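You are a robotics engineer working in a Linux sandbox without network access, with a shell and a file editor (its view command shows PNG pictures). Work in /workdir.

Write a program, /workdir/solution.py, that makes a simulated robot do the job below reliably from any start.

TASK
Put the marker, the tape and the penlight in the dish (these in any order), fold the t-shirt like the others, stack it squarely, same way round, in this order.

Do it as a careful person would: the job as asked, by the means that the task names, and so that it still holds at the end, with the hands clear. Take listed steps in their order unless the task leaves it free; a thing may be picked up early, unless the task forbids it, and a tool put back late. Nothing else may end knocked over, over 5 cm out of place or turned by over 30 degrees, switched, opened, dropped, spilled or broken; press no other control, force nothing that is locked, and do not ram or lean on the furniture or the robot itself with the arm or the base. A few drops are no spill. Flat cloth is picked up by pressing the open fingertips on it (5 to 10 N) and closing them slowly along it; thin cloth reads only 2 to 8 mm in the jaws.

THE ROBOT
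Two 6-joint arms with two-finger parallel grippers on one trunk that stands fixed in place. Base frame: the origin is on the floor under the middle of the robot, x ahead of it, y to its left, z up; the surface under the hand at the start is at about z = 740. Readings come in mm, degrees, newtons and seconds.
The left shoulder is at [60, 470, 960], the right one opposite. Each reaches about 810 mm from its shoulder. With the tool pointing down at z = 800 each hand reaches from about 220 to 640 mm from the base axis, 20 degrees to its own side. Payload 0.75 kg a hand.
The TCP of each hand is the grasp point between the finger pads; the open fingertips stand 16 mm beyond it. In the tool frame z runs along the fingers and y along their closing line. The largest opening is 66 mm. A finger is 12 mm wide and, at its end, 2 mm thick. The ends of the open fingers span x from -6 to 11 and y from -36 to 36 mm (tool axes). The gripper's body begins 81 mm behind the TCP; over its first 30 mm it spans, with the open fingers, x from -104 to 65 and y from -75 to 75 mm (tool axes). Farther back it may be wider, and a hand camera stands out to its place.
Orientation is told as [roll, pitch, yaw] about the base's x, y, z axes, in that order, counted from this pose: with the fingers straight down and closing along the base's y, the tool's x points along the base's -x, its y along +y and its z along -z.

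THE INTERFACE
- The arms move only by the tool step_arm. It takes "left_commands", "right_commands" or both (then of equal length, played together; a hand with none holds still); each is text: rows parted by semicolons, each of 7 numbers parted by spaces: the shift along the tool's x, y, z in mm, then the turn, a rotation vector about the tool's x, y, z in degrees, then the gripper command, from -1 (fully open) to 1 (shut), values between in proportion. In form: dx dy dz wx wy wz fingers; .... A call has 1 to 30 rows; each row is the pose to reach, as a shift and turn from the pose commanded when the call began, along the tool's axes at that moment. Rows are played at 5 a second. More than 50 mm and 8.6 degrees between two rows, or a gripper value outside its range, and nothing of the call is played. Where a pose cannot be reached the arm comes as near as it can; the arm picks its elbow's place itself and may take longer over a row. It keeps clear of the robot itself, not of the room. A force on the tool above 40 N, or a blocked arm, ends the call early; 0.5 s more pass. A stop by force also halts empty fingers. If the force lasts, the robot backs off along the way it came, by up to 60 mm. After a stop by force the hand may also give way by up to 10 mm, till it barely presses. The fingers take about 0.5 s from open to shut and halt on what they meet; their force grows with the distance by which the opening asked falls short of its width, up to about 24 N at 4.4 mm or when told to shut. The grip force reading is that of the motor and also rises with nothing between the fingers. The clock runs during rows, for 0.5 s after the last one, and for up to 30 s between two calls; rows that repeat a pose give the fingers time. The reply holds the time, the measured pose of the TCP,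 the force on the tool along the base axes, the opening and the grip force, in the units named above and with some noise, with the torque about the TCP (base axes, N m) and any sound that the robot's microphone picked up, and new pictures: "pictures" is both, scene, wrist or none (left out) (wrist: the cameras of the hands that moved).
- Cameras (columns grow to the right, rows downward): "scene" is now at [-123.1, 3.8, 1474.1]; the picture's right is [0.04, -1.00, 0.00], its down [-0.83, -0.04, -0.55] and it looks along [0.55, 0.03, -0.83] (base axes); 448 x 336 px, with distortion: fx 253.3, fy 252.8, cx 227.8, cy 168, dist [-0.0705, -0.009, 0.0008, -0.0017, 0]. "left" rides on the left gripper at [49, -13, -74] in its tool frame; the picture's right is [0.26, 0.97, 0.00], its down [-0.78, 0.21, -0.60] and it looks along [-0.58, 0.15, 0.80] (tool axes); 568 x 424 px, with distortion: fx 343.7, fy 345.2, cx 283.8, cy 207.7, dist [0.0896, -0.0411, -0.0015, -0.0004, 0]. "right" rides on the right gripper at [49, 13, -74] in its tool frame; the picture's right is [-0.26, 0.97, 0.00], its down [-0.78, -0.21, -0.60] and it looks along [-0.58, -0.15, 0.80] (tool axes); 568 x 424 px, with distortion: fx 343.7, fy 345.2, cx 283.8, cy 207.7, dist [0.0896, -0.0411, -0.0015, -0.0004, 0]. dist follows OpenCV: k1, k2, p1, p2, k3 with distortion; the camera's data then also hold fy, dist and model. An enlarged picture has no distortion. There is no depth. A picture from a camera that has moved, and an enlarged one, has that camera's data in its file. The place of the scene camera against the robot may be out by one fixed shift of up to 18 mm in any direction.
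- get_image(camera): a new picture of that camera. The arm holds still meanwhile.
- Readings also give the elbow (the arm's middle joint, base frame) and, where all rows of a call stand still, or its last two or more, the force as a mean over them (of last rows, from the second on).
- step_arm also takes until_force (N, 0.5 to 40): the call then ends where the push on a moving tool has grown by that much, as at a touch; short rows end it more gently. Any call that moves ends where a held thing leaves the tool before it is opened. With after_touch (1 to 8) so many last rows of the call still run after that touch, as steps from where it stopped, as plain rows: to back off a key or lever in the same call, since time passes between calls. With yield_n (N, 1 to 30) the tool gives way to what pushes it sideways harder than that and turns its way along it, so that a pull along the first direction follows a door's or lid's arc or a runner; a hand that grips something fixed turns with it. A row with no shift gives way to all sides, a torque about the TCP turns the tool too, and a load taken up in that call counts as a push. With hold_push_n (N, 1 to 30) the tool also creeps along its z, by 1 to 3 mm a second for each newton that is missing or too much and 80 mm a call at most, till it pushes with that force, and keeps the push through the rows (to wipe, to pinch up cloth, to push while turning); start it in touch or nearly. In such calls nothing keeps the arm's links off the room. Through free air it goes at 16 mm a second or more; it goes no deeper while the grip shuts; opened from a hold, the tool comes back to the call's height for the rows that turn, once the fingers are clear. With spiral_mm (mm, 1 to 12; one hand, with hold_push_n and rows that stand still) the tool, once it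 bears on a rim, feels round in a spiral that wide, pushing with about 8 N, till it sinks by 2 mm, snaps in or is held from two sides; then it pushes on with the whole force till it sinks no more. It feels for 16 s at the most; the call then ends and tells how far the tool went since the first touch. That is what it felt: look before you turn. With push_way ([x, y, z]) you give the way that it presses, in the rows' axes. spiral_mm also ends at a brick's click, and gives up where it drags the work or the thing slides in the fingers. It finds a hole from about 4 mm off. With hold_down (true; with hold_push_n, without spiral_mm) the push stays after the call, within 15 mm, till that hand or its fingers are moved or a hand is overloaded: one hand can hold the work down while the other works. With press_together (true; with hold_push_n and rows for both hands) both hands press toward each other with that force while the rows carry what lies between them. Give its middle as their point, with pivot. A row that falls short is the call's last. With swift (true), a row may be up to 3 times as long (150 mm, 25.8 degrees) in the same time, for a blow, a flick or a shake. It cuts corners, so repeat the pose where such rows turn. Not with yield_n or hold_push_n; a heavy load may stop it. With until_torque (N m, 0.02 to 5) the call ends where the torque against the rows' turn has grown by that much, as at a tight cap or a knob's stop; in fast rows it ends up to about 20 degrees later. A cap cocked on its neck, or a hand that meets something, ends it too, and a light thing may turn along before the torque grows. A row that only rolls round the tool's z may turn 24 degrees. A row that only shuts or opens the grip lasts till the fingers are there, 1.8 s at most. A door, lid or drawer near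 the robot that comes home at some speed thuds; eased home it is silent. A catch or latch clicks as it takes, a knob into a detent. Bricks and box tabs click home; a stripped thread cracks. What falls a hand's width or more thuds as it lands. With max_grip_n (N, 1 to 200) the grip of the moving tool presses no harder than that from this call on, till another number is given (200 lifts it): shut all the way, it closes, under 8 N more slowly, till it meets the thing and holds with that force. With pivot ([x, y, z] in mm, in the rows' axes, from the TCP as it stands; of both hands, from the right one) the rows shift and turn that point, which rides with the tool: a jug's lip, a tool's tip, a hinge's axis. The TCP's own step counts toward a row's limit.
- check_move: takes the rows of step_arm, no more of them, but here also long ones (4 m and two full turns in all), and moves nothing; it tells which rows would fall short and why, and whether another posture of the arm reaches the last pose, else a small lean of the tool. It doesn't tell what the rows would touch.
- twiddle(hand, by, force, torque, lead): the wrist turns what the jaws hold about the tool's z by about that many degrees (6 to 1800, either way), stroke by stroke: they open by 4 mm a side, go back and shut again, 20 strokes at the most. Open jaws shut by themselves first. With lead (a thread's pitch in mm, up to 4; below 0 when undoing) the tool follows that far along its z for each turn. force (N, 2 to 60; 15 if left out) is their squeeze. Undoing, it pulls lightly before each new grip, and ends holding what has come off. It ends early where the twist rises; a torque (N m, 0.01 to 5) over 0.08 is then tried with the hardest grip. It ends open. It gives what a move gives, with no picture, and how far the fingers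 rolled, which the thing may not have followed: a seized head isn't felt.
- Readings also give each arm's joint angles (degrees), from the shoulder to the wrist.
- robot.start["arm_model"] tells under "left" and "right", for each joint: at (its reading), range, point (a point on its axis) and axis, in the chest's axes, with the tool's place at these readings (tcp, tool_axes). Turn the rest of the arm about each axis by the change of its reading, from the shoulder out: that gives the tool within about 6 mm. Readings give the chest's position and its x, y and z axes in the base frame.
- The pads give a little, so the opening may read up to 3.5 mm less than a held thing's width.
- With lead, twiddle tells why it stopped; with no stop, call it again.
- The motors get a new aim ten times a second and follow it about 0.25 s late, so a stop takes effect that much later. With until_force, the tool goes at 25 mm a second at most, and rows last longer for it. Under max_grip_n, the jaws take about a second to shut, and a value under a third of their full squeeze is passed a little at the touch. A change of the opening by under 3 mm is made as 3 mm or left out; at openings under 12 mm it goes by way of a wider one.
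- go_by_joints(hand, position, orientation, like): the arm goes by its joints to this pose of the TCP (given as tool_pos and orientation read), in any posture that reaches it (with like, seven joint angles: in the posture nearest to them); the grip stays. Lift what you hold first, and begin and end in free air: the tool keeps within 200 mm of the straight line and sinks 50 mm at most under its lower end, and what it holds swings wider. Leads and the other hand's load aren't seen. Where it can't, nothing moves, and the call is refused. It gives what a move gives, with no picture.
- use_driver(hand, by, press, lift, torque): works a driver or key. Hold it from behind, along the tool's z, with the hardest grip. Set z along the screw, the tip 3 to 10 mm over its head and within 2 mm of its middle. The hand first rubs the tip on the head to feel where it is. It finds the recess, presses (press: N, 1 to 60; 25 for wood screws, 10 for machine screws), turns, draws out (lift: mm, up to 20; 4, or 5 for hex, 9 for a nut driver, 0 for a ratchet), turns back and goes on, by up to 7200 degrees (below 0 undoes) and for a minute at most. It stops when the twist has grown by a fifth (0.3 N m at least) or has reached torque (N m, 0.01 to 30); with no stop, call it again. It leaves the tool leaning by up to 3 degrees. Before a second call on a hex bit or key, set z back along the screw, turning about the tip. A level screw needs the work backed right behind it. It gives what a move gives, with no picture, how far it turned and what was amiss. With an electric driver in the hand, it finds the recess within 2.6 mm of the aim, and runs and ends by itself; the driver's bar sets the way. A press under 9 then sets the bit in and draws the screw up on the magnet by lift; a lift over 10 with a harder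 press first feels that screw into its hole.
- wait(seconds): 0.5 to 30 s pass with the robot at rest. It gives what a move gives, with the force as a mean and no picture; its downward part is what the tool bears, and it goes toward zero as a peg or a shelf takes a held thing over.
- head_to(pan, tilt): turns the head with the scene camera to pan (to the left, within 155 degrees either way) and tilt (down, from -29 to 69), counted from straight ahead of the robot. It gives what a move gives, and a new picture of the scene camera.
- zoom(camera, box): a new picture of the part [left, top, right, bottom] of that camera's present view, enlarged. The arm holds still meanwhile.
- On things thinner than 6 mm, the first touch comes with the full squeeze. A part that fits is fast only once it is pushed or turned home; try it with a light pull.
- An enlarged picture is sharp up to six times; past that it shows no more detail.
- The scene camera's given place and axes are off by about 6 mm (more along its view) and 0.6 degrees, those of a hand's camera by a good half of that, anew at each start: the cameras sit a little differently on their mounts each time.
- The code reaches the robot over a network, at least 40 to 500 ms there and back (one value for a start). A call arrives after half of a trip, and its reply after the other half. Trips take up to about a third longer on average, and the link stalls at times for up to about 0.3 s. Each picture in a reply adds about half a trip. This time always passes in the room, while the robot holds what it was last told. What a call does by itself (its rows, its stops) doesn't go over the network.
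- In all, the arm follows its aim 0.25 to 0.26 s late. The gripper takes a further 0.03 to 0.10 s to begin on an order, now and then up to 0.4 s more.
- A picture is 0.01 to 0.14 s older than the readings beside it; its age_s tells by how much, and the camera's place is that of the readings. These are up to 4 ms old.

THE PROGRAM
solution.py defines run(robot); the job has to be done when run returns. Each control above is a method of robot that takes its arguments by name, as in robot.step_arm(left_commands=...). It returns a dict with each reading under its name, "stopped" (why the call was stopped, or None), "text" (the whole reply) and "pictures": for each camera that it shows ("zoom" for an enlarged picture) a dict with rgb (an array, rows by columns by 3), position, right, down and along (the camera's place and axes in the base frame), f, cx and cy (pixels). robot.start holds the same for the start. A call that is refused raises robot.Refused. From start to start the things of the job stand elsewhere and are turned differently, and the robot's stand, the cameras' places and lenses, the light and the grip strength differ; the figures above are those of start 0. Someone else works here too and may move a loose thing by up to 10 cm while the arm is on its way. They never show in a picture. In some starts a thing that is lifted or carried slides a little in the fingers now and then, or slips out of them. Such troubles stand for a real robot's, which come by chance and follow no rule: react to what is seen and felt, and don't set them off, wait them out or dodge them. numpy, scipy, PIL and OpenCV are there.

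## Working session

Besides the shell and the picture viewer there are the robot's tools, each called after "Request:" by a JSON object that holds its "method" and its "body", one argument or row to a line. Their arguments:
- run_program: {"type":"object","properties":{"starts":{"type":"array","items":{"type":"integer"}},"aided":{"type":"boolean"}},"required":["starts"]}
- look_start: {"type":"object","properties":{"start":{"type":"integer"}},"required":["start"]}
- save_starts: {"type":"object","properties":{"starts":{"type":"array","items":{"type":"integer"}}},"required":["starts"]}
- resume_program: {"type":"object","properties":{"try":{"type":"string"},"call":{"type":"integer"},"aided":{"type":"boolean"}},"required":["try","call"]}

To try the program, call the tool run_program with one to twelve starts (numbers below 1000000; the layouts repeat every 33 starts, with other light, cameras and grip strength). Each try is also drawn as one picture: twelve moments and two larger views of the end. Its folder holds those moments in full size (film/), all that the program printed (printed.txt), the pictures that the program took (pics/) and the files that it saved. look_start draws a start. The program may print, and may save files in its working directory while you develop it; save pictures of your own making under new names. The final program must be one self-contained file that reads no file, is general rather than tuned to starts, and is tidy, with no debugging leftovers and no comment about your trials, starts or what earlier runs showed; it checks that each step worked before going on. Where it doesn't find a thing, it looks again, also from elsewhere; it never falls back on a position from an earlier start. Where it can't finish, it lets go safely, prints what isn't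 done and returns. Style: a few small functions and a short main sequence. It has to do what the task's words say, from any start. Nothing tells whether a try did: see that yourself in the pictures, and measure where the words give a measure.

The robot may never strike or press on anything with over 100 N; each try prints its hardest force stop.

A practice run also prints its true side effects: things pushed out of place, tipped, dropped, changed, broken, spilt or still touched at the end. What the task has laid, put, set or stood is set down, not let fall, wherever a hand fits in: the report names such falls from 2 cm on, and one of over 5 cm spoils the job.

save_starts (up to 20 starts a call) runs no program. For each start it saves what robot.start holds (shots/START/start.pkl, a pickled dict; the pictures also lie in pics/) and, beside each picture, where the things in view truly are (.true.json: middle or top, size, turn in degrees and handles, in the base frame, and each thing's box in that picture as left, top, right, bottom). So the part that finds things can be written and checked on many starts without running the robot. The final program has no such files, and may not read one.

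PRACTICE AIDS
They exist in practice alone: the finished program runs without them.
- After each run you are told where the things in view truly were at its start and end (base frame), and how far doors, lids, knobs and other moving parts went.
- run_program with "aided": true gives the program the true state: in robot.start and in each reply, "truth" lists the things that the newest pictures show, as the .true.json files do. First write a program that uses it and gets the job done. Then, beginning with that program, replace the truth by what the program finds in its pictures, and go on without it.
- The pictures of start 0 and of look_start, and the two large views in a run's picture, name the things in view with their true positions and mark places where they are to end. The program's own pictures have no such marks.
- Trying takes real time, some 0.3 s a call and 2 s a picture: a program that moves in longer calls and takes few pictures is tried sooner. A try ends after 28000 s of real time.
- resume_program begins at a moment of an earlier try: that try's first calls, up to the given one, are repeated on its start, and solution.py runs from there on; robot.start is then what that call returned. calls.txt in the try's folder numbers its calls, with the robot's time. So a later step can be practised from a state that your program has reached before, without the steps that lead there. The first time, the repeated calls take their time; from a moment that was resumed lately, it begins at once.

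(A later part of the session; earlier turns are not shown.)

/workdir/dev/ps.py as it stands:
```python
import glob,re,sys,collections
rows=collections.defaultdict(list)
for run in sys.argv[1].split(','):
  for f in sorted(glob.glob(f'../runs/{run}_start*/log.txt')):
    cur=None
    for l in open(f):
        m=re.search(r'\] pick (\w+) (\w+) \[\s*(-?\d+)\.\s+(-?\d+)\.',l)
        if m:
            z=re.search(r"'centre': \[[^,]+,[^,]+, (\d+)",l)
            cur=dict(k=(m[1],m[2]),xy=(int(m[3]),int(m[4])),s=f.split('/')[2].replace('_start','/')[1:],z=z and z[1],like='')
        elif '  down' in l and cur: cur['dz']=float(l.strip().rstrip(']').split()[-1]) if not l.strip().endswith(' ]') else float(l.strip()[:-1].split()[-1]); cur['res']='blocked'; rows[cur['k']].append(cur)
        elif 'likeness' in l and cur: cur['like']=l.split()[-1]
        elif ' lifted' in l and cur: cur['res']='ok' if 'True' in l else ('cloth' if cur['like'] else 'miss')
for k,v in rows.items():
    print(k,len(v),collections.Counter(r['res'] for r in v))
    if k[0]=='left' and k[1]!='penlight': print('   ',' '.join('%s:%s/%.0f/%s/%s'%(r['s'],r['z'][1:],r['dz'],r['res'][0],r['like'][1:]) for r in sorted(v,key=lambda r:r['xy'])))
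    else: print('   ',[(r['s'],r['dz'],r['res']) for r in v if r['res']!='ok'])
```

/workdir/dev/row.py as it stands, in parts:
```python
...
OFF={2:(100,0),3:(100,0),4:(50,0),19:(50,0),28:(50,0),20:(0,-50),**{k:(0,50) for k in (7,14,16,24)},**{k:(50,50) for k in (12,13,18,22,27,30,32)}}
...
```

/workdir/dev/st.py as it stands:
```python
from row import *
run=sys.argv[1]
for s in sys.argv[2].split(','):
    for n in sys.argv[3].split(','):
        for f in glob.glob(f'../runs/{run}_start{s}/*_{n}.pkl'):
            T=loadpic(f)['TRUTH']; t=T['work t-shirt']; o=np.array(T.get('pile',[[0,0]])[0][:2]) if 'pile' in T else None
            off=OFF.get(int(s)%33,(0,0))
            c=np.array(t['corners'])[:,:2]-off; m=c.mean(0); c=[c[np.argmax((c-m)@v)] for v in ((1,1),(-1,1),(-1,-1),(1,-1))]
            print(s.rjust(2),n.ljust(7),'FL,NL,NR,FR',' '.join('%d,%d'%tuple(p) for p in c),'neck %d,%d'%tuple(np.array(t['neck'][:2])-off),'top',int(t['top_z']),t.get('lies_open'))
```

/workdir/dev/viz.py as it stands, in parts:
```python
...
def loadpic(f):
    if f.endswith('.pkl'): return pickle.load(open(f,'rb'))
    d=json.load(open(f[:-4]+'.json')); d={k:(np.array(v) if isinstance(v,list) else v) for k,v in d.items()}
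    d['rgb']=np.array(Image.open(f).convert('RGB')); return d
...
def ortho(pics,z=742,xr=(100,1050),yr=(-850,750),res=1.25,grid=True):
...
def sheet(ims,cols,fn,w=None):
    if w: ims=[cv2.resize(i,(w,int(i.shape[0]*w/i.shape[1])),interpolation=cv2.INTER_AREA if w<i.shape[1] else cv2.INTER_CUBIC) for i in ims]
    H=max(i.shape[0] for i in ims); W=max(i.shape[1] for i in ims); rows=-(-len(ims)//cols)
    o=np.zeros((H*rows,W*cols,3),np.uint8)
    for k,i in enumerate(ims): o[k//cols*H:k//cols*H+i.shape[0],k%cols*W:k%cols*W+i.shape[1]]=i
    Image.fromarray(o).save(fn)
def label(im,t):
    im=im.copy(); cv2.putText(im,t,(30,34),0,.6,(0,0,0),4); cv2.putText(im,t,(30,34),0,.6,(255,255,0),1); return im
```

Request:
{"method": "run_program", "body": {
  "starts": [28,30,25,2,32,6,18,0,13,21,20,7],
  "aided": true
}}

```text
start 28: the program ran to its end; ended at 351 s after 274 calls; force stops 0; side effects: none; picture: runs/022_start28/film.png
truly, at the start (base frame, mm): marker middle [353.0, -338.0, 751.0], turned -4.0 degrees; dish top [384.0, 344.0, 744.0], turned -91.0 degrees; tape middle [480.0, -342.0, 753.0], turned -43.0 degrees; penlight middle [647.0, 404.0, 749.0], turned 83.0 degrees; work t-shirt middle [540.0, -58.0, 750.0], its own corners (two of the hem, then the upper outer ends) [[302.0, -292.0, 742.0], [231.0, 175.0, 750.0], [619.0, 280.0, 747.0], [729.0, -398.0, 744.0]], the middle of its top edge [773.0, -59.0, 742.0], 73% lying open; dish middle [384.0, 344.0, 755.0], turned -91.0 degrees
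truly, at the end (base frame, mm): marker middle [358.0, 307.0, 755.0], turned 170.0 degrees; dish top [371.0, 347.0, 744.0], turned -98.0 degrees; tape middle [421.0, 341.0, 757.0], turned 168.0 degrees; penlight middle [343.0, 384.0, 753.0], turned 171.0 degrees; work t-shirt middle [420.0, -583.0, 792.0], its own corners (two of the hem, then the upper outer ends) [[536.0, -460.0, 795.0], [543.0, -695.0, 790.0], [449.0, -538.0, 780.0], [406.0, -511.0, 787.0]], the middle of its top edge [606.0, -594.0, 781.0], 29% lying open; folded t-shirt middle [432.0, -585.0, 769.0], turned -89.0 degrees; folded t-shirt middle [450.0, -592.0, 749.0], turned -92.0 degrees

start 30: the program ran to its end; ended at 366 s after 301 calls; force stops 0; side effects: none; picture: runs/022_start30/film.png
truly, at the start (base frame, mm): marker middle [314.0, -325.0, 751.0], turned 2.0 degrees; dish top [372.0, 361.0, 744.0], turned -88.0 degrees; tape middle [524.0, -290.0, 753.0], turned -70.0 degrees; penlight middle [582.0, 442.0, 749.0], turned -80.0 degrees; work t-shirt middle [540.0, -8.0, 750.0], its own corners (two of the hem, then the upper outer ends) [[302.0, -242.0, 742.0], [231.0, 225.0, 750.0], [619.0, 330.0, 747.0], [729.0, -348.0, 744.0]], the middle of its top edge [773.0, -9.0, 742.0], 73% lying open; dish middle [372.0, 361.0, 755.0], turned -88.0 degrees
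truly, at the end (base frame, mm): marker middle [385.0, 341.0, 753.0], turned -164.0 degrees; dish top [379.0, 374.0, 744.0], turned -78.0 degrees; tape middle [428.0, 392.0, 757.0], turned 16.0 degrees; penlight middle [353.0, 410.0, 753.0], turned 20.0 degrees; work t-shirt middle [419.0, -536.0, 792.0], its own corners (two of the hem, then the upper outer ends) [[518.0, -403.0, 800.0], [538.0, -649.0, 799.0], [422.0, -513.0, 790.0], [414.0, -466.0, 780.0]], the middle of its top edge [609.0, -543.0, 781.0], 30% lying open; folded t-shirt middle [432.0, -536.0, 769.0], turned -89.0 degrees; folded t-shirt middle [450.0, -542.0, 749.0], turned -91.0 degrees; dish middle [379.0, 374.0, 755.0], turned -78.0 degrees

start 25: the program ran to its end; ended at 389 s after 274 calls; force stops 0; side effects: none; picture: runs/022_start25/film.png
truly, at the start (base frame, mm): marker middle [290.0, -348.0, 751.0], turned -24.0 degrees; dish top [303.0, 329.0, 744.0], turned -79.0 degrees; tape middle [474.0, -357.0, 753.0], turned -89.0 degrees; penlight middle [563.0, 376.0, 749.0], turned 133.0 degrees; work t-shirt middle [490.0, -58.0, 750.0], its own corners (two of the hem, then the upper outer ends) [[252.0, -292.0, 742.0], [181.0, 175.0, 750.0], [569.0, 280.0, 747.0], [679.0, -398.0, 744.0]], the middle of its top edge [723.0, -59.0, 742.0], 73% lying open; dish middle [303.0, 329.0, 755.0], turned -79.0 degrees
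truly, at the end (base frame, mm): marker middle [302.0, 296.0, 755.0], turned -171.0 degrees; dish top [299.0, 335.0, 744.0], turned -79.0 degrees; tape middle [349.0, 350.0, 757.0], turned 8.0 degrees; penlight middle [265.0, 366.0, 753.0], turned -171.0 degrees; work t-shirt middle [370.0, -579.0, 793.0], its own corners (two of the hem, then the upper outer ends) [[491.0, -456.0, 806.0], [494.0, -676.0, 787.0], [402.0, -552.0, 794.0], [328.0, -507.0, 780.0]], the middle of its top edge [560.0, -551.0, 781.0], 29% lying open; folded t-shirt middle [382.0, -586.0, 769.0], turned -89.0 degrees; folded t-shirt middle [400.0, -592.0, 749.0], turned -91.0 degrees

start 2: the program ran to its end; ended at 385 s after 275 calls; force stops 0; side effects: none; picture: runs/022_start2/film.png
truly, at the start (base frame, mm): marker middle [390.0, -339.0, 751.0], turned 3.0 degrees; dish top [413.0, 285.0, 744.0], turned -76.0 degrees; tape middle [511.0, -370.0, 753.0], turned -51.0 degrees; penlight middle [606.0, 350.0, 749.0], turned 158.0 degrees; work t-shirt middle [590.0, -58.0, 750.0], its own corners (two of the hem, then the upper outer ends) [[352.0, -292.0, 742.0], [281.0, 175.0, 750.0], [669.0, 280.0, 747.0], [779.0, -398.0, 744.0]], the middle of its top edge [823.0, -59.0, 742.0], 73% lying open
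truly, at the end (base frame, mm): marker middle [399.0, 368.0, 755.0], turned -174.0 degrees; dish top [396.0, 404.0, 744.0], turned -81.0 degrees; tape middle [447.0, 417.0, 757.0], turned -175.0 degrees; penlight middle [371.0, 443.0, 753.0], turned -166.0 degrees; work t-shirt middle [466.0, -572.0, 795.0], its own corners (two of the hem, then the upper outer ends) [[577.0, -479.0, 790.0], [570.0, -654.0, 791.0], [503.0, -542.0, 789.0], [427.0, -508.0, 780.0]], the middle of its top edge [646.0, -568.0, 792.0], 26% lying open; folded t-shirt middle [482.0, -586.0, 769.0], turned -89.0 degrees; folded t-shirt middle [500.0, -593.0, 749.0], turned -91.0 degrees; dish middle [396.0, 404.0, 755.0], turned -81.0 degrees
Not done: an edge of the t-shirt is not where it should be

start 32: the program ran to its end; ended at 342 s after 273 calls; force stops 0; side effects: none; picture: runs/022_start32/film.png
truly, at the start (base frame, mm): marker middle [324.0, -318.0, 751.0], turned -9.0 degrees; dish top [347.0, 354.0, 744.0], turned -94.0 degrees; tape middle [542.0, -317.0, 753.0], turned -118.0 degrees; penlight middle [563.0, 443.0, 749.0], turned 156.0 degrees; work t-shirt middle [540.0, -8.0, 750.0], its own corners (two of the hem, then the upper outer ends) [[302.0, -242.0, 742.0], [231.0, 225.0, 750.0], [619.0, 330.0, 747.0], [729.0, -348.0, 744.0]], the middle of its top edge [773.0, -9.0, 742.0], 73% lying open; dish middle [347.0, 354.0, 755.0], turned -94.0 degrees
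truly, at the end (base frame, mm): marker middle [350.0, 340.0, 755.0], turned -168.0 degrees; dish top [354.0, 371.0, 744.0], turned -82.0 degrees; tape middle [402.0, 388.0, 757.0], turned 11.0 degrees; penlight middle [337.0, 417.0, 753.0], turned -169.0 degrees; work t-shirt middle [419.0, -529.0, 793.0], its own corners (two of the hem, then the upper outer ends) [[540.0, -412.0, 801.0], [535.0, -630.0, 790.0], [463.0, -481.0, 787.0], [393.0, -471.0, 780.0]], the middle of its top edge [609.0, -513.0, 781.0], 29% lying open; folded t-shirt middle [432.0, -536.0, 769.0], turned -89.0 degrees; folded t-shirt middle [450.0, -542.0, 749.0], turned -91.0 degrees; dish middle [354.0, 371.0, 755.0], turned -82.0 degrees

start 6: the program ran to its end; ended at 339 s after 276 calls; force stops 0; side effects: none; picture: runs/022_start6/film.png
truly, at the start (base frame, mm): marker middle [342.0, -344.0, 751.0], turned 10.0 degrees; dish top [311.0, 273.0, 744.0], turned -85.0 degrees; tape middle [479.0, -344.0, 753.0], turned -97.0 degrees; penlight middle [440.0, 259.0, 749.0], turned -96.0 degrees; work t-shirt middle [490.0, -58.0, 750.0], its own corners (two of the hem, then the upper outer ends) [[252.0, -292.0, 742.0], [181.0, 175.0, 750.0], [569.0, 280.0, 747.0], [679.0, -398.0, 744.0]], the middle of its top edge [723.0, -59.0, 742.0], 73% lying open; dish middle [311.0, 273.0, 755.0], turned -85.0 degrees
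truly, at the end (base frame, mm): marker middle [320.0, 247.0, 755.0], turned -164.0 degrees; dish top [314.0, 284.0, 744.0], turned -77.0 degrees; tape middle [365.0, 300.0, 757.0], turned 14.0 degrees; penlight middle [278.0, 313.0, 753.0], turned 14.0 degrees; work t-shirt middle [362.0, -578.0, 792.0], its own corners (two of the hem, then the upper outer ends) [[484.0, -460.0, 803.0], [481.0, -679.0, 787.0], [401.0, -525.0, 783.0], [347.0, -540.0, 786.0]], the middle of its top edge [549.0, -570.0, 781.0], 28% lying open; folded t-shirt middle [379.0, -580.0, 769.0], turned -87.0 degrees; folded t-shirt middle [398.0, -588.0, 749.0], turned -91.0 degrees

start 18: the program ran to its end; ended at 367 s after 286 calls; force stops 0; side effects: none; picture: runs/022_start18/film.png
truly, at the start (base frame, mm): marker middle [337.0, -314.0, 751.0], turned -22.0 degrees; dish top [346.0, 349.0, 744.0], turned -96.0 degrees; tape middle [471.0, -299.0, 753.0], turned -82.0 degrees; penlight middle [560.0, 404.0, 749.0], turned 80.0 degrees; work t-shirt middle [540.0, -8.0, 750.0], its own corners (two of the hem, then the upper outer ends) [[302.0, -242.0, 742.0], [231.0, 225.0, 750.0], [619.0, 330.0, 747.0], [729.0, -348.0, 744.0]], the middle of its top edge [773.0, -9.0, 742.0], 73% lying open; dish middle [346.0, 349.0, 755.0], turned -96.0 degrees
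truly, at the end (base frame, mm): marker middle [342.0, 310.0, 755.0], turned 174.0 degrees; dish top [344.0, 350.0, 744.0], turned -95.0 degrees; tape middle [397.0, 341.0, 757.0], turned -6.0 degrees; penlight middle [320.0, 385.0, 753.0], turned -6.0 degrees; work t-shirt middle [428.0, -526.0, 793.0], its own corners (two of the hem, then the upper outer ends) [[526.0, -392.0, 787.0], [544.0, -640.0, 793.0], [477.0, -514.0, 789.0], [415.0, -460.0, 780.0]], the middle of its top edge [611.0, -511.0, 781.0], 30% lying open; folded t-shirt middle [432.0, -535.0, 769.0], turned -89.0 degrees; folded t-shirt middle [449.0, -541.0, 749.0], turned -91.0 degrees

start 0: the program ran to its end; ended at 356 s after 277 calls; force stops 0; side effects: none; picture: runs/022_start0/film.png
truly, at the start (base frame, mm): marker middle [273.0, -326.0, 751.0], turned -13.0 degrees; dish top [314.0, 303.0, 744.0], turned -106.0 degrees; tape middle [431.0, -345.0, 753.0], turned -73.0 degrees; penlight middle [623.0, 333.0, 749.0], turned 114.0 degrees; work t-shirt middle [490.0, -58.0, 750.0], its own corners (two of the hem, then the upper outer ends) [[252.0, -292.0, 742.0], [181.0, 175.0, 750.0], [569.0, 280.0, 747.0], [679.0, -398.0, 744.0]], the middle of its top edge [723.0, -59.0, 742.0], 73% lying open; dish middle [314.0, 303.0, 755.0], turned -106.0 degrees
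truly, at the end (base frame, mm): marker middle [296.0, 272.0, 753.0], turned 166.0 degrees; dish top [311.0, 311.0, 744.0], turned -104.0 degrees; tape middle [363.0, 300.0, 757.0], turned -14.0 degrees; penlight middle [288.0, 353.0, 753.0], turned 167.0 degrees; work t-shirt middle [374.0, -584.0, 793.0], its own corners (two of the hem, then the upper outer ends) [[485.0, -465.0, 793.0], [494.0, -681.0, 789.0], [372.0, -547.0, 791.0], [366.0, -524.0, 786.0]], the middle of its top edge [565.0, -599.0, 781.0], 28% lying open; folded t-shirt middle [382.0, -586.0, 769.0], turned -89.0 degrees; folded t-shirt middle [400.0, -592.0, 749.0], turned -91.0 degrees

start 13: the program ran to its end; ended at 356 s after 292 calls; force stops 2, the hardest at 44 N; side effects: none; picture: runs/022_start13/film.png
truly, at the start (base frame, mm): marker middle [394.0, -311.0, 751.0], turned -31.0 degrees; dish top [349.0, 380.0, 744.0], turned -87.0 degrees; tape middle [529.0, -296.0, 753.0], turned -92.0 degrees; penlight middle [579.0, 400.0, 749.0], turned 112.0 degrees; work t-shirt middle [540.0, -8.0, 750.0], its own corners (two of the hem, then the upper outer ends) [[302.0, -242.0, 742.0], [231.0, 225.0, 750.0], [619.0, 330.0, 747.0], [729.0, -348.0, 744.0]], the middle of its top edge [773.0, -9.0, 742.0], 73% lying open; dish middle [349.0, 380.0, 755.0], turned -87.0 degrees
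truly, at the end (base frame, mm): marker middle [346.0, 348.0, 755.0], turned 176.0 degrees; dish top [347.0, 393.0, 744.0], turned -85.0 degrees; tape middle [392.0, 385.0, 757.0], turned 0.0 degrees; penlight middle [313.0, 431.0, 753.0], turned -178.0 degrees; work t-shirt middle [417.0, -538.0, 792.0], its own corners (two of the hem, then the upper outer ends) [[517.0, -432.0, 792.0], [542.0, -651.0, 792.0], [435.0, -478.0, 789.0], [415.0, -485.0, 793.0]], the middle of its top edge [608.0, -553.0, 781.0], 28% lying open; folded t-shirt middle [432.0, -536.0, 769.0], turned -89.0 degrees; folded t-shirt middle [450.0, -542.0, 749.0], turned -91.0 degrees; dish middle [347.0, 393.0, 755.0], turned -85.0 degrees

start 21: the program ran to its end; ended at 318 s after 253 calls; force stops 0; side effects: none; picture: runs/022_start21/film.png
truly, at the start (base frame, mm): marker middle [312.0, -365.0, 751.0], turned 13.0 degrees; dish top [324.0, 351.0, 744.0], turned -91.0 degrees; tape middle [426.0, -337.0, 753.0], turned -95.0 degrees; penlight middle [521.0, 339.0, 749.0], turned 162.0 degrees; work t-shirt middle [490.0, -58.0, 750.0], its own corners (two of the hem, then the upper outer ends) [[252.0, -292.0, 742.0], [181.0, 175.0, 750.0], [569.0, 280.0, 747.0], [679.0, -398.0, 744.0]], the middle of its top edge [723.0, -59.0, 742.0], 73% lying open; dish middle [324.0, 351.0, 755.0], turned -91.0 degrees
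truly, at the end (base frame, mm): marker middle [288.0, 318.0, 755.0], turned 161.0 degrees; dish top [306.0, 355.0, 744.0], turned -104.0 degrees; tape middle [351.0, 349.0, 757.0], turned -21.0 degrees; penlight middle [290.0, 401.0, 753.0], turned 167.0 degrees; work t-shirt middle [373.0, -590.0, 794.0], its own corners (two of the hem, then the upper outer ends) [[490.0, -473.0, 802.0], [479.0, -695.0, 797.0], [405.0, -539.0, 785.0], [365.0, -543.0, 787.0]], the middle of its top edge [556.0, -567.0, 781.0], 28% lying open; folded t-shirt middle [382.0, -586.0, 769.0], turned -89.0 degrees; folded t-shirt middle [400.0, -593.0, 749.0], turned -91.0 degrees

start 20: the program ran to its end; ended at 373 s after 293 calls; force stops 1, the hardest at 52 N; side effects: none; picture: runs/022_start20/film.png
truly, at the start (base frame, mm): marker middle [279.0, -379.0, 751.0], turned -5.0 degrees; dish top [302.0, 288.0, 744.0], turned -109.0 degrees; tape middle [401.0, -389.0, 753.0], turned -107.0 degrees; penlight middle [442.0, 269.0, 749.0], turned -94.0 degrees; work t-shirt middle [490.0, -108.0, 750.0], its own corners (two of the hem, then the upper outer ends) [[252.0, -342.0, 742.0], [181.0, 125.0, 750.0], [569.0, 230.0, 747.0], [679.0, -448.0, 744.0]], the middle of its top edge [723.0, -109.0, 742.0], 73% lying open; dish middle [302.0, 288.0, 755.0], turned -109.0 degrees; folded t-shirt middle [382.0, -636.0, 769.0], turned -89.0 degrees
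truly, at the end (base frame, mm): marker middle [279.0, 254.0, 755.0], turned 161.0 degrees; dish top [297.0, 292.0, 744.0], turned -109.0 degrees; tape middle [348.0, 279.0, 757.0], turned -20.0 degrees; penlight middle [282.0, 334.0, 753.0], turned -18.0 degrees; work t-shirt middle [364.0, -636.0, 793.0], its own corners (two of the hem, then the upper outer ends) [[484.0, -522.0, 802.0], [471.0, -743.0, 787.0], [372.0, -603.0, 784.0], [355.0, -585.0, 788.0]], the middle of its top edge [553.0, -648.0, 781.0], 28% lying open; folded t-shirt middle [382.0, -638.0, 769.0], turned -88.0 degrees; folded t-shirt middle [400.0, -643.0, 749.0], turned -91.0 degrees

start 7: the program ran to its end; ended at 459 s after 282 calls; force stops 0; side effects: none; picture: runs/022_start7/film.png
truly, at the start (base frame, mm): marker middle [269.0, -334.0, 751.0], turned -2.0 degrees; dish top [297.0, 370.0, 744.0], turned -84.0 degrees; tape middle [453.0, -322.0, 753.0], turned -82.0 degrees; penlight middle [487.0, 429.0, 749.0], turned 98.0 degrees; work t-shirt middle [490.0, -8.0, 750.0], its own corners (two of the hem, then the upper outer ends) [[252.0, -242.0, 742.0], [181.0, 225.0, 750.0], [569.0, 330.0, 747.0], [679.0, -348.0, 744.0]], the middle of its top edge [723.0, -9.0, 742.0], 73% lying open; dish middle [297.0, 370.0, 755.0], turned -84.0 degrees
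truly, at the end (base frame, mm): marker middle [297.0, 346.0, 755.0], turned -177.0 degrees; dish top [298.0, 379.0, 744.0], turned -85.0 degrees; tape middle [352.0, 387.0, 757.0], turned 1.0 degrees; penlight middle [279.0, 418.0, 753.0], turned -171.0 degrees; work t-shirt middle [363.0, -527.0, 792.0], its own corners (two of the hem, then the upper outer ends) [[481.0, -396.0, 803.0], [483.0, -643.0, 794.0], [404.0, -492.0, 783.0], [355.0, -474.0, 780.0]], the middle of its top edge [542.0, -518.0, 781.0], 29% lying open; folded t-shirt middle [382.0, -535.0, 769.0], turned -89.0 degrees; folded t-shirt middle [400.0, -541.0, 749.0], turned -91.0 degrees; dish middle [298.0, 379.0, 755.0], turned -85.0 degrees
```

```bash
cd /workdir/dev; cat > sm.sh <<'EOF'
#!/bin/bash
# sm.sh RUN starts : one compact block per start
for s in ${2//,/ }; do echo -n "== $s: "; grep -E " flap | side | pull | packet| corner| held|FAILED" ../runs/$1_start$s/log.txt | grep -v "flap {" | grep -v STOP | cut -c8-150 | sed -e 's/ insets//; s/near,far//; s/, /,/g; s/  */ /g; s/\. / /g; s/\.\]/]/g; s/\[ /[/g; s/flap right/fr/; s/flap left/fl/; s/^ side -1/\n   R/; s/ side 1/ L/' | sed -E 's/(f[rl] [0-9]+ [-0-9.]+) \[.*/\1/' | tr '\n' '|' | sed 's/|   R/\n   R/g; s/||/|/g'; echo; done
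EOF
chmod +x sm.sh; S=28,30,25,2,32,6,18,0,13,21,20,7; ./sm.sh 022 $S; python3 ps.py 022; grep -h STOP ../runs/022_start{13,20}/log.txt | grep -v "as much as was asked" | cut -c1-330; python3 row.py 022 $S flap,dragged,rawturn2,end0 8 200; cp out/b.png out/c.png; python3 wv.py 022 $S 0,-1 6 260
```

```text
== 28:  fr 135 10.5| fr 135 1.8| fl 113 -6.6| packet [111,109,103,-138,-138,-134] 248| corner [10 395] 18|
   R [41,25,12,24,47] [12 11]| L [-23,-23,-26,-25,-20] [-5 -2]| pull 317 47 -22 40 -10| pull 60 48 -24 41 9| held 5.6| held 4.5|
   R [3,-2,-6,-4,3] [5 -6]| L [-6,-5,-7,-8,-1] [-9 -10]|
== 30:  fr 135 3.0| fl 113 -4.7| packet [110,115,117,-144,-143,-147] 261| corner [-4 389] 4|
   R [42,20,8,9,27] [-2 15]| L [-28,-26,-25,-23,-26] [-4 -6]| pull 330 31 -27 29 0| pull 60 51 -28 44 13| held 4.8| held 4.8|
   R [-1,-8,-10,-10,-3] [4 -7]| L [-15,-11,-8,-7,1] [-8 -11]|
== 25:  fr 135 11.5| fr 135 0.5| fl 113 0.5| packet [122,120,119,-132,-134,-133] 256| corner [13 386] 21|
   R [14,5,2,8,21] [13 -6]| L [-15,65,67,68,-13] [-4 -1]| pull 309 21 -12 16 -10| held 6.8|
   R [15,8,8,-5,1] [8 -6]| L [-11,68,69,70,-12] [-4 -1]|
== 2:  fr 135 6.1| fr 135 1.3| fl 113 0.9| packet [120,116,114,-138,-137,-140] 255| corner [0 387] 8|FAILED an edge of the t-shirt is not where it should be|
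== 32:  fr 128 4.6| fr 128 0.1| fl 113 -3.4| packet [116,116,119,-133,-132,-131] 251| corner [-7 371] 1|
   R [12,9,12,9,24] [-2 -12]| L [-11,-9,-10,-14,-19] [-3 -5]| pull 329 28 -19 24 0| held 6.6|
   R [13,10,16,-1,0] [1 -13]| L [-7,-5,-7,-9,-13] [-7 -6]|
== 6:  fr 128 2.7| fl 113 -3.2| packet [114,118,115,-130,-132,-132] 251| corner [-4 369] 4|
   R [21,12,11,12,24] [-17 -3]| L [-1,-6,-9,-12,-17] [-1 -5]| pull 337 30 -19 24 15| pull 60 22 0 15 8| held 6.7| held 2.9|
   R [11,15,8,4,5] [-1 -2]| L [-6,-10,-12,-10,-9] [-15 -4]|
== 18:  fr 128 9.9| fr 128 0.9| fl 113 1.9| packet [125,120,118,-135,-128,-126] 251| corner [15 398] 23|
   R [46,22,13,12,39] [10 19]| L [-34,-30,-21,-13,-8] [-6 -1]| pull 314 42 -8 35 -10| pull 60 58 -35 51 17| held 8.0| held 4.0|
   R [1,-3,15,1,7] [5 -7]| L [-26,-18,-17,-8,-8] [-7 -3]|
== 0:  fr 138 7.2| fr 138 -0.4| fl 108 -2.2| packet [112,111,109,-142,-137,-137] 251| corner [9 391] 17|
   R [34,18,9,10,14] [1 -2]| L [-13,-9,-6,-1,-7] [5 -9]| pull 323 16 -7 12 -3| pull 60 38 -14 31 8| held 6.6| held 4.8|
   R [3,1,-1,0,6] [6 -9]| L [-5,0,0,3,-4] [6 -10]|
== 13:  fr 138 3.0| fl 108 -2.0| packet [110,114,114,-144,-144,-145] 260| corner [-23 378] -15|
   R [30,17,11,12,28] [-5 11]| L [0,-4,-6,-12,-23] [1 -10]| pull 328 35 -23 29 3| pull 60 35 0 28 9| held 4.2| held 7.2|
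   R [0,-3,-5,-1,4] [3 -1]| L [8,9,7,2,-1] [-4 -12]|
== 21:  fr 135 5.3| fr 135 -0.7| fl 113 -6.8| packet [115,109,109,-133,-135,-137] 237| corner [2 375] 10|
   R [13,3,-2,-2,6] [5 -14]| L [78,81,80,7,3] [6 -18]|
== 20:  fr 135 0.7| fl 113 -6.8| packet [107,107,103,-138,-138,-140] 237| corner [3 372] 11|
   R [37,18,6,5,18] [-17 16]| L [-2,-2,-2,-2,-1] [-12 -2]| pull 335 25 -3 18 15| pull 60 46 -1 39 14| held 3.6|
   R [-2,-4,-6,0,15] [-9 -1]| L [2,7,4,-2,-1] [-7 -7]| pull 334 23 1 16 7|
   R [-2,-4,-6,-1,14] [-6 -0]| L [3,7,5,3,0] [-6 -7]| pull 331 23 0 16 4|
== 7:  fr 135 4.5| fr 135 -0.0| fl 113 -0.2| packet [128,126,125,-136,-134,-131] 252| corner [17 391] 25|
   R [52,31,8,10,27] [-8 20]| L [-15,-18,-19,-25,-24] [-10 1]| pull 329 30 -25 27 6| pull 60 61 -15 54 18| held 4.6| held 3.6|
   R [10,5,-2,1,3] [-1 8]| L [-17,-10,-7,-5,-6] [-21 0]|
('left', 'penlight') 13 Counter({'ok': 13})
    []
('right', 'tape') 13 Counter({'ok': 13})
    []
('left', 'tape') 12 Counter({'ok': 12})
    22/30:56/2/o/.99 22/32:56/1/o/.98 22/13:56/-0/o/.96 22/18:56/2/o/.99 22/28:56/-2/o/.95 22/20:56/0/o/.95 22/2:56/-2/o/.91 22/21:56/-2/o/.95 22/6:56/-2/o/.98 22/0:56/-1/o/.97 22/25:56/0/o/.98 22/7:56/-1/o/.96
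('right', 'marker') 12 Counter({'ok': 12})
    []
('left', 'marker') 14 Counter({'ok': 13, 'cloth': 1})
    22/30:51/-2/o/.99 22/13:55/-4/o/.7 22/30:55/-0/o/.9 22/32:55/-1/o/.97 22/18:55/-3/o/.98 22/28:54/-1/o/.98 22/20:55/0/o/.97 22/20:55/1/c/.6 22/2:54/-0/o/.88 22/0:53/-1/o/.97 22/21:55/-1/o/.96 22/6:55/-1/o/.98 22/25:55/-1/o/.97 22/7:55/-3/o/.96
[  56] STOP 44.6 stopped in row 1 (left hand): the held thing left the tool; the commanded pose is now the measured one 11 [] {'left': (array([333., 470., 784.]), array([233., -64.,  -8.]))}
[  86] STOP 67.1 stopped in row 1 (left hand): the force on the tool passed its limit at 40 N (the readings are from after the stop); the commanded pose is now the measured one 2 [] {'left': (array([306., 485., 743.]), array([15., -8.,  5.]))}
[ 212] STOP 111.5 stopped in row 3 (left hand): the force on the tool passed its limit at 44 N (the readings are from after the stop); the commanded pose is now the measured one 3 [] {'left': (array([381., 469., 731.]), array([ 12., -20.,  28.]))}
[ 415] STOP 190.4 stopped in row 1 (right hand): the force on the tool passed its limit at 52 N (the readings are from after the stop); the commanded pose is now the measured one 2 [] {'left': (array([275.,  88., 737.]), array([ 5., -1.,  5.])), 'right': (array([ 276., -301.,  733.]), array([ 2., -2.,  9.]))}
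```

View /workdir/dev/out/c.png

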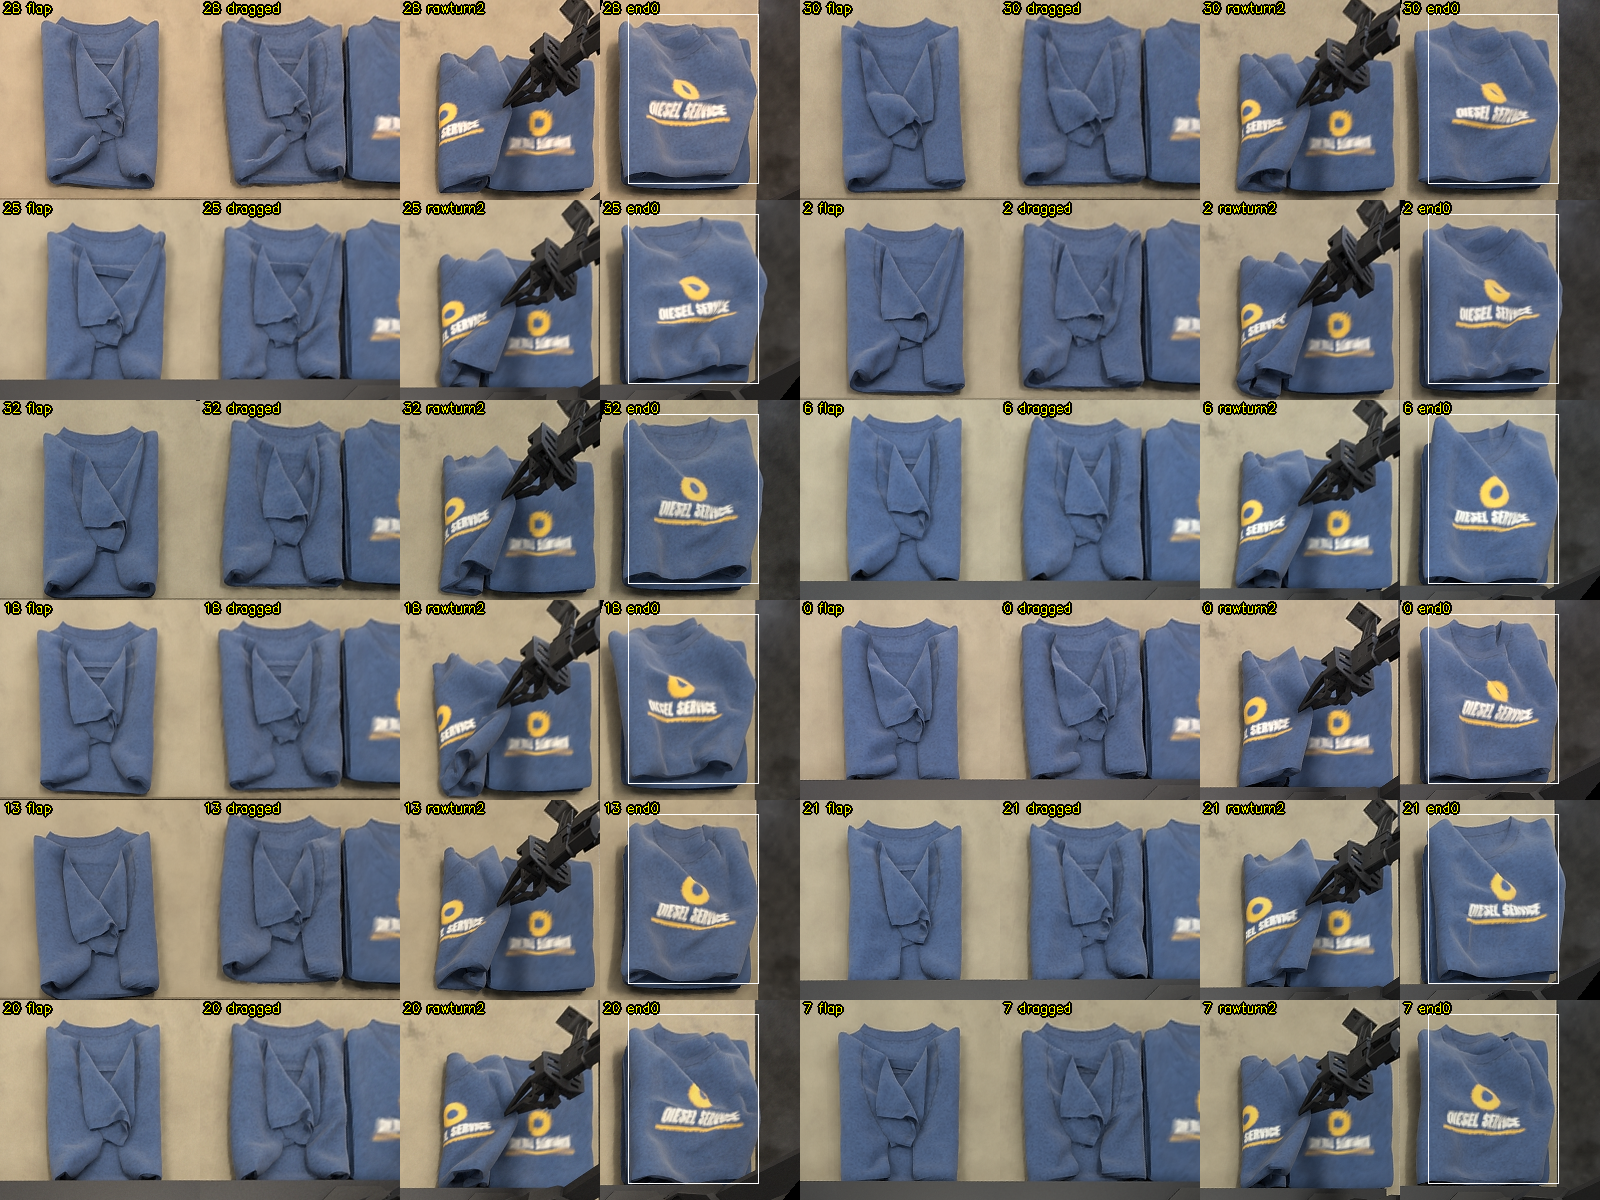

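View /workdir/dev/out/b.png

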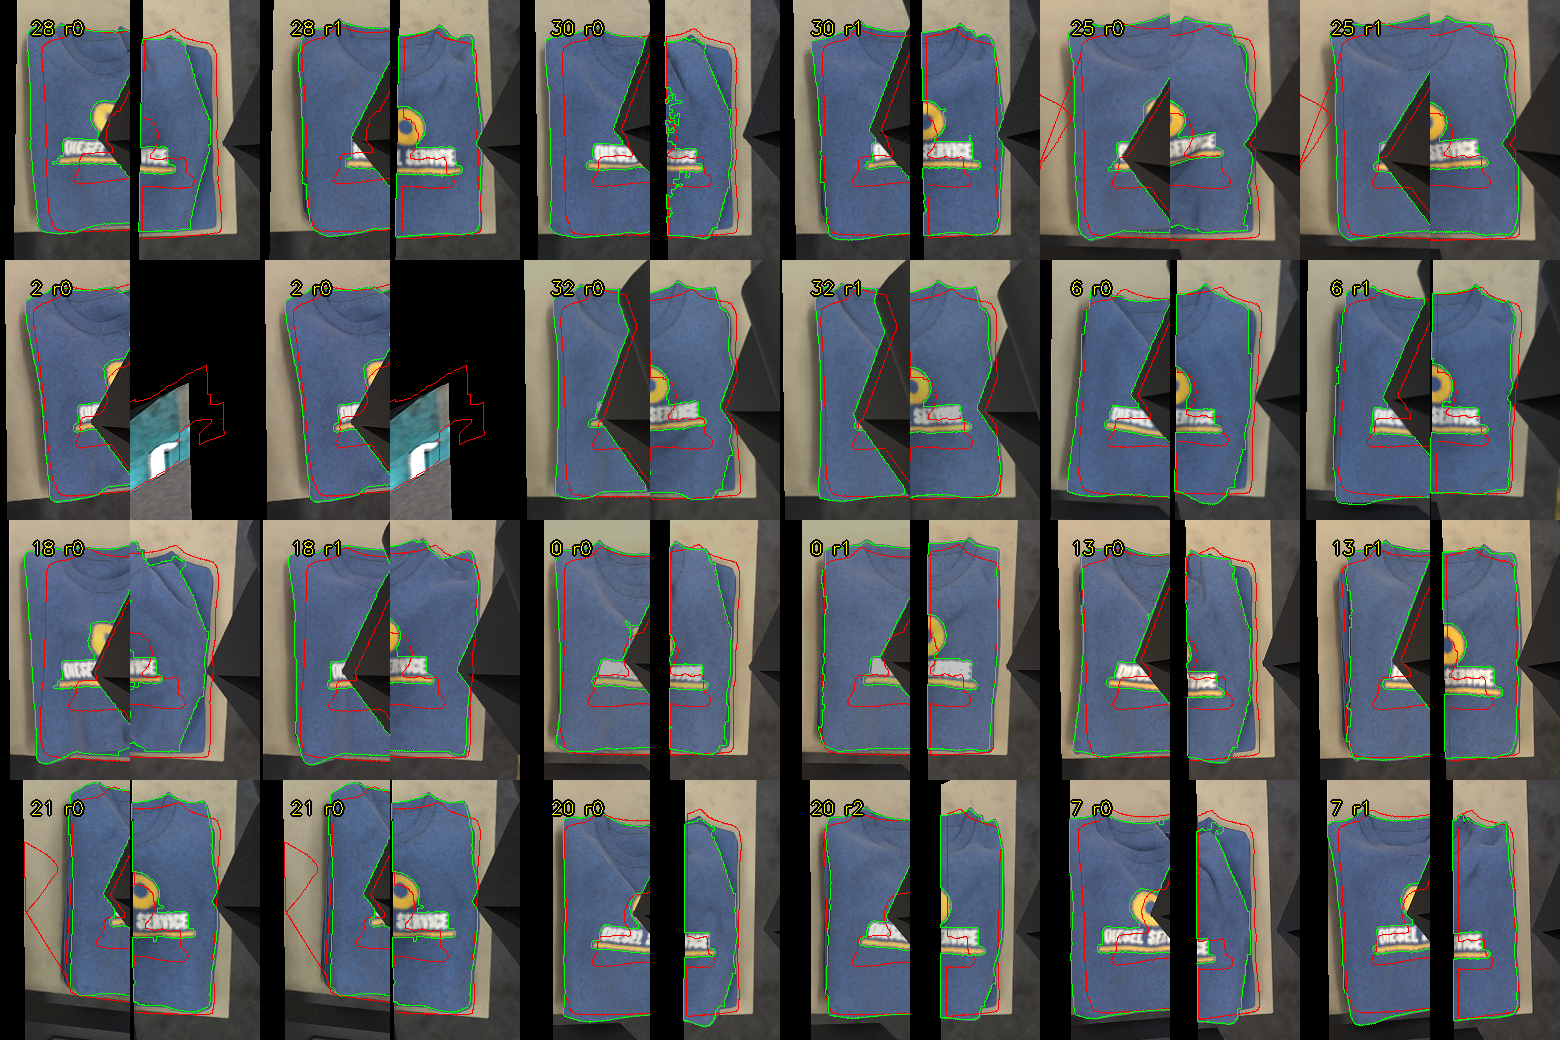

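```bash
cd /workdir/dev; cat > fin.py <<'EOF'
from row import *
run=sys.argv[1]; ims=[]; w=int(sys.argv[4]) if len(sys.argv)>4 else 400
for s in sys.argv[2].split(','):
    f=sorted(glob.glob(f'../runs/{run}_start{s}/*_end?.pkl'),key=lambda f:f[-5])
    if not f: continue
    p=loadpic(f[-1]); ox,oy=OFF.get(int(s)%33,(0,0))
    im=ortho([p],z=795,xr=(160+ox,600+ox),yr=(-805+oy,-365+oy),res=440/w,grid=False)[:w,:w].copy()
    im=np.clip(im*(150/np.median(im[im[...,2]>im[...,0]*1.3][:,2])),0,255).astype(np.uint8)
    ims.append(label(im,s+' '+f[-1][-8:-4]))
sheet(ims,int(sys.argv[3]),'out/b.png')
EOF
python3 fin.py 022 28,30,25,2,32,6,18,0,13,21,20,7 4; python3 st.py 022 28,30,25,32,6,18,0,13,21,20,7 end1
```

```text
28 end1    FL,NL,NR,FR 547,-455 208,-454 208,-714 549,-723 neck 556,-594 top 817 0.29
30 end1    FL,NL,NR,FR 533,-425 205,-453 212,-718 556,-713 neck 559,-593 top 814 0.3
25 end1    FL,NL,NR,FR 540,-429 204,-445 222,-719 561,-694 neck 560,-551 top 818 0.29
32 end1    FL,NL,NR,FR 551,-443 207,-437 215,-714 559,-695 neck 559,-563 top 819 0.29
 6 end1    FL,NL,NR,FR 543,-441 197,-447 215,-718 538,-703 neck 549,-570 top 820 0.28
18 end1    FL,NL,NR,FR 546,-418 204,-456 217,-714 552,-717 neck 561,-561 top 825 0.3
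 0 end1    FL,NL,NR,FR 548,-445 213,-457 215,-720 558,-721 neck 565,-599 top 822 0.28
13 end1    FL,NL,NR,FR 547,-458 205,-458 212,-712 551,-724 neck 558,-603 top 818 0.28
20 end1    FL,NL,NR,FR 542,-452 209,-449 205,-688 551,-712 neck 552,-598 top 820 0.28
 7 end1    FL,NL,NR,FR 530,-426 194,-452 217,-719 543,-712 neck 542,-568 top 817 0.29
```

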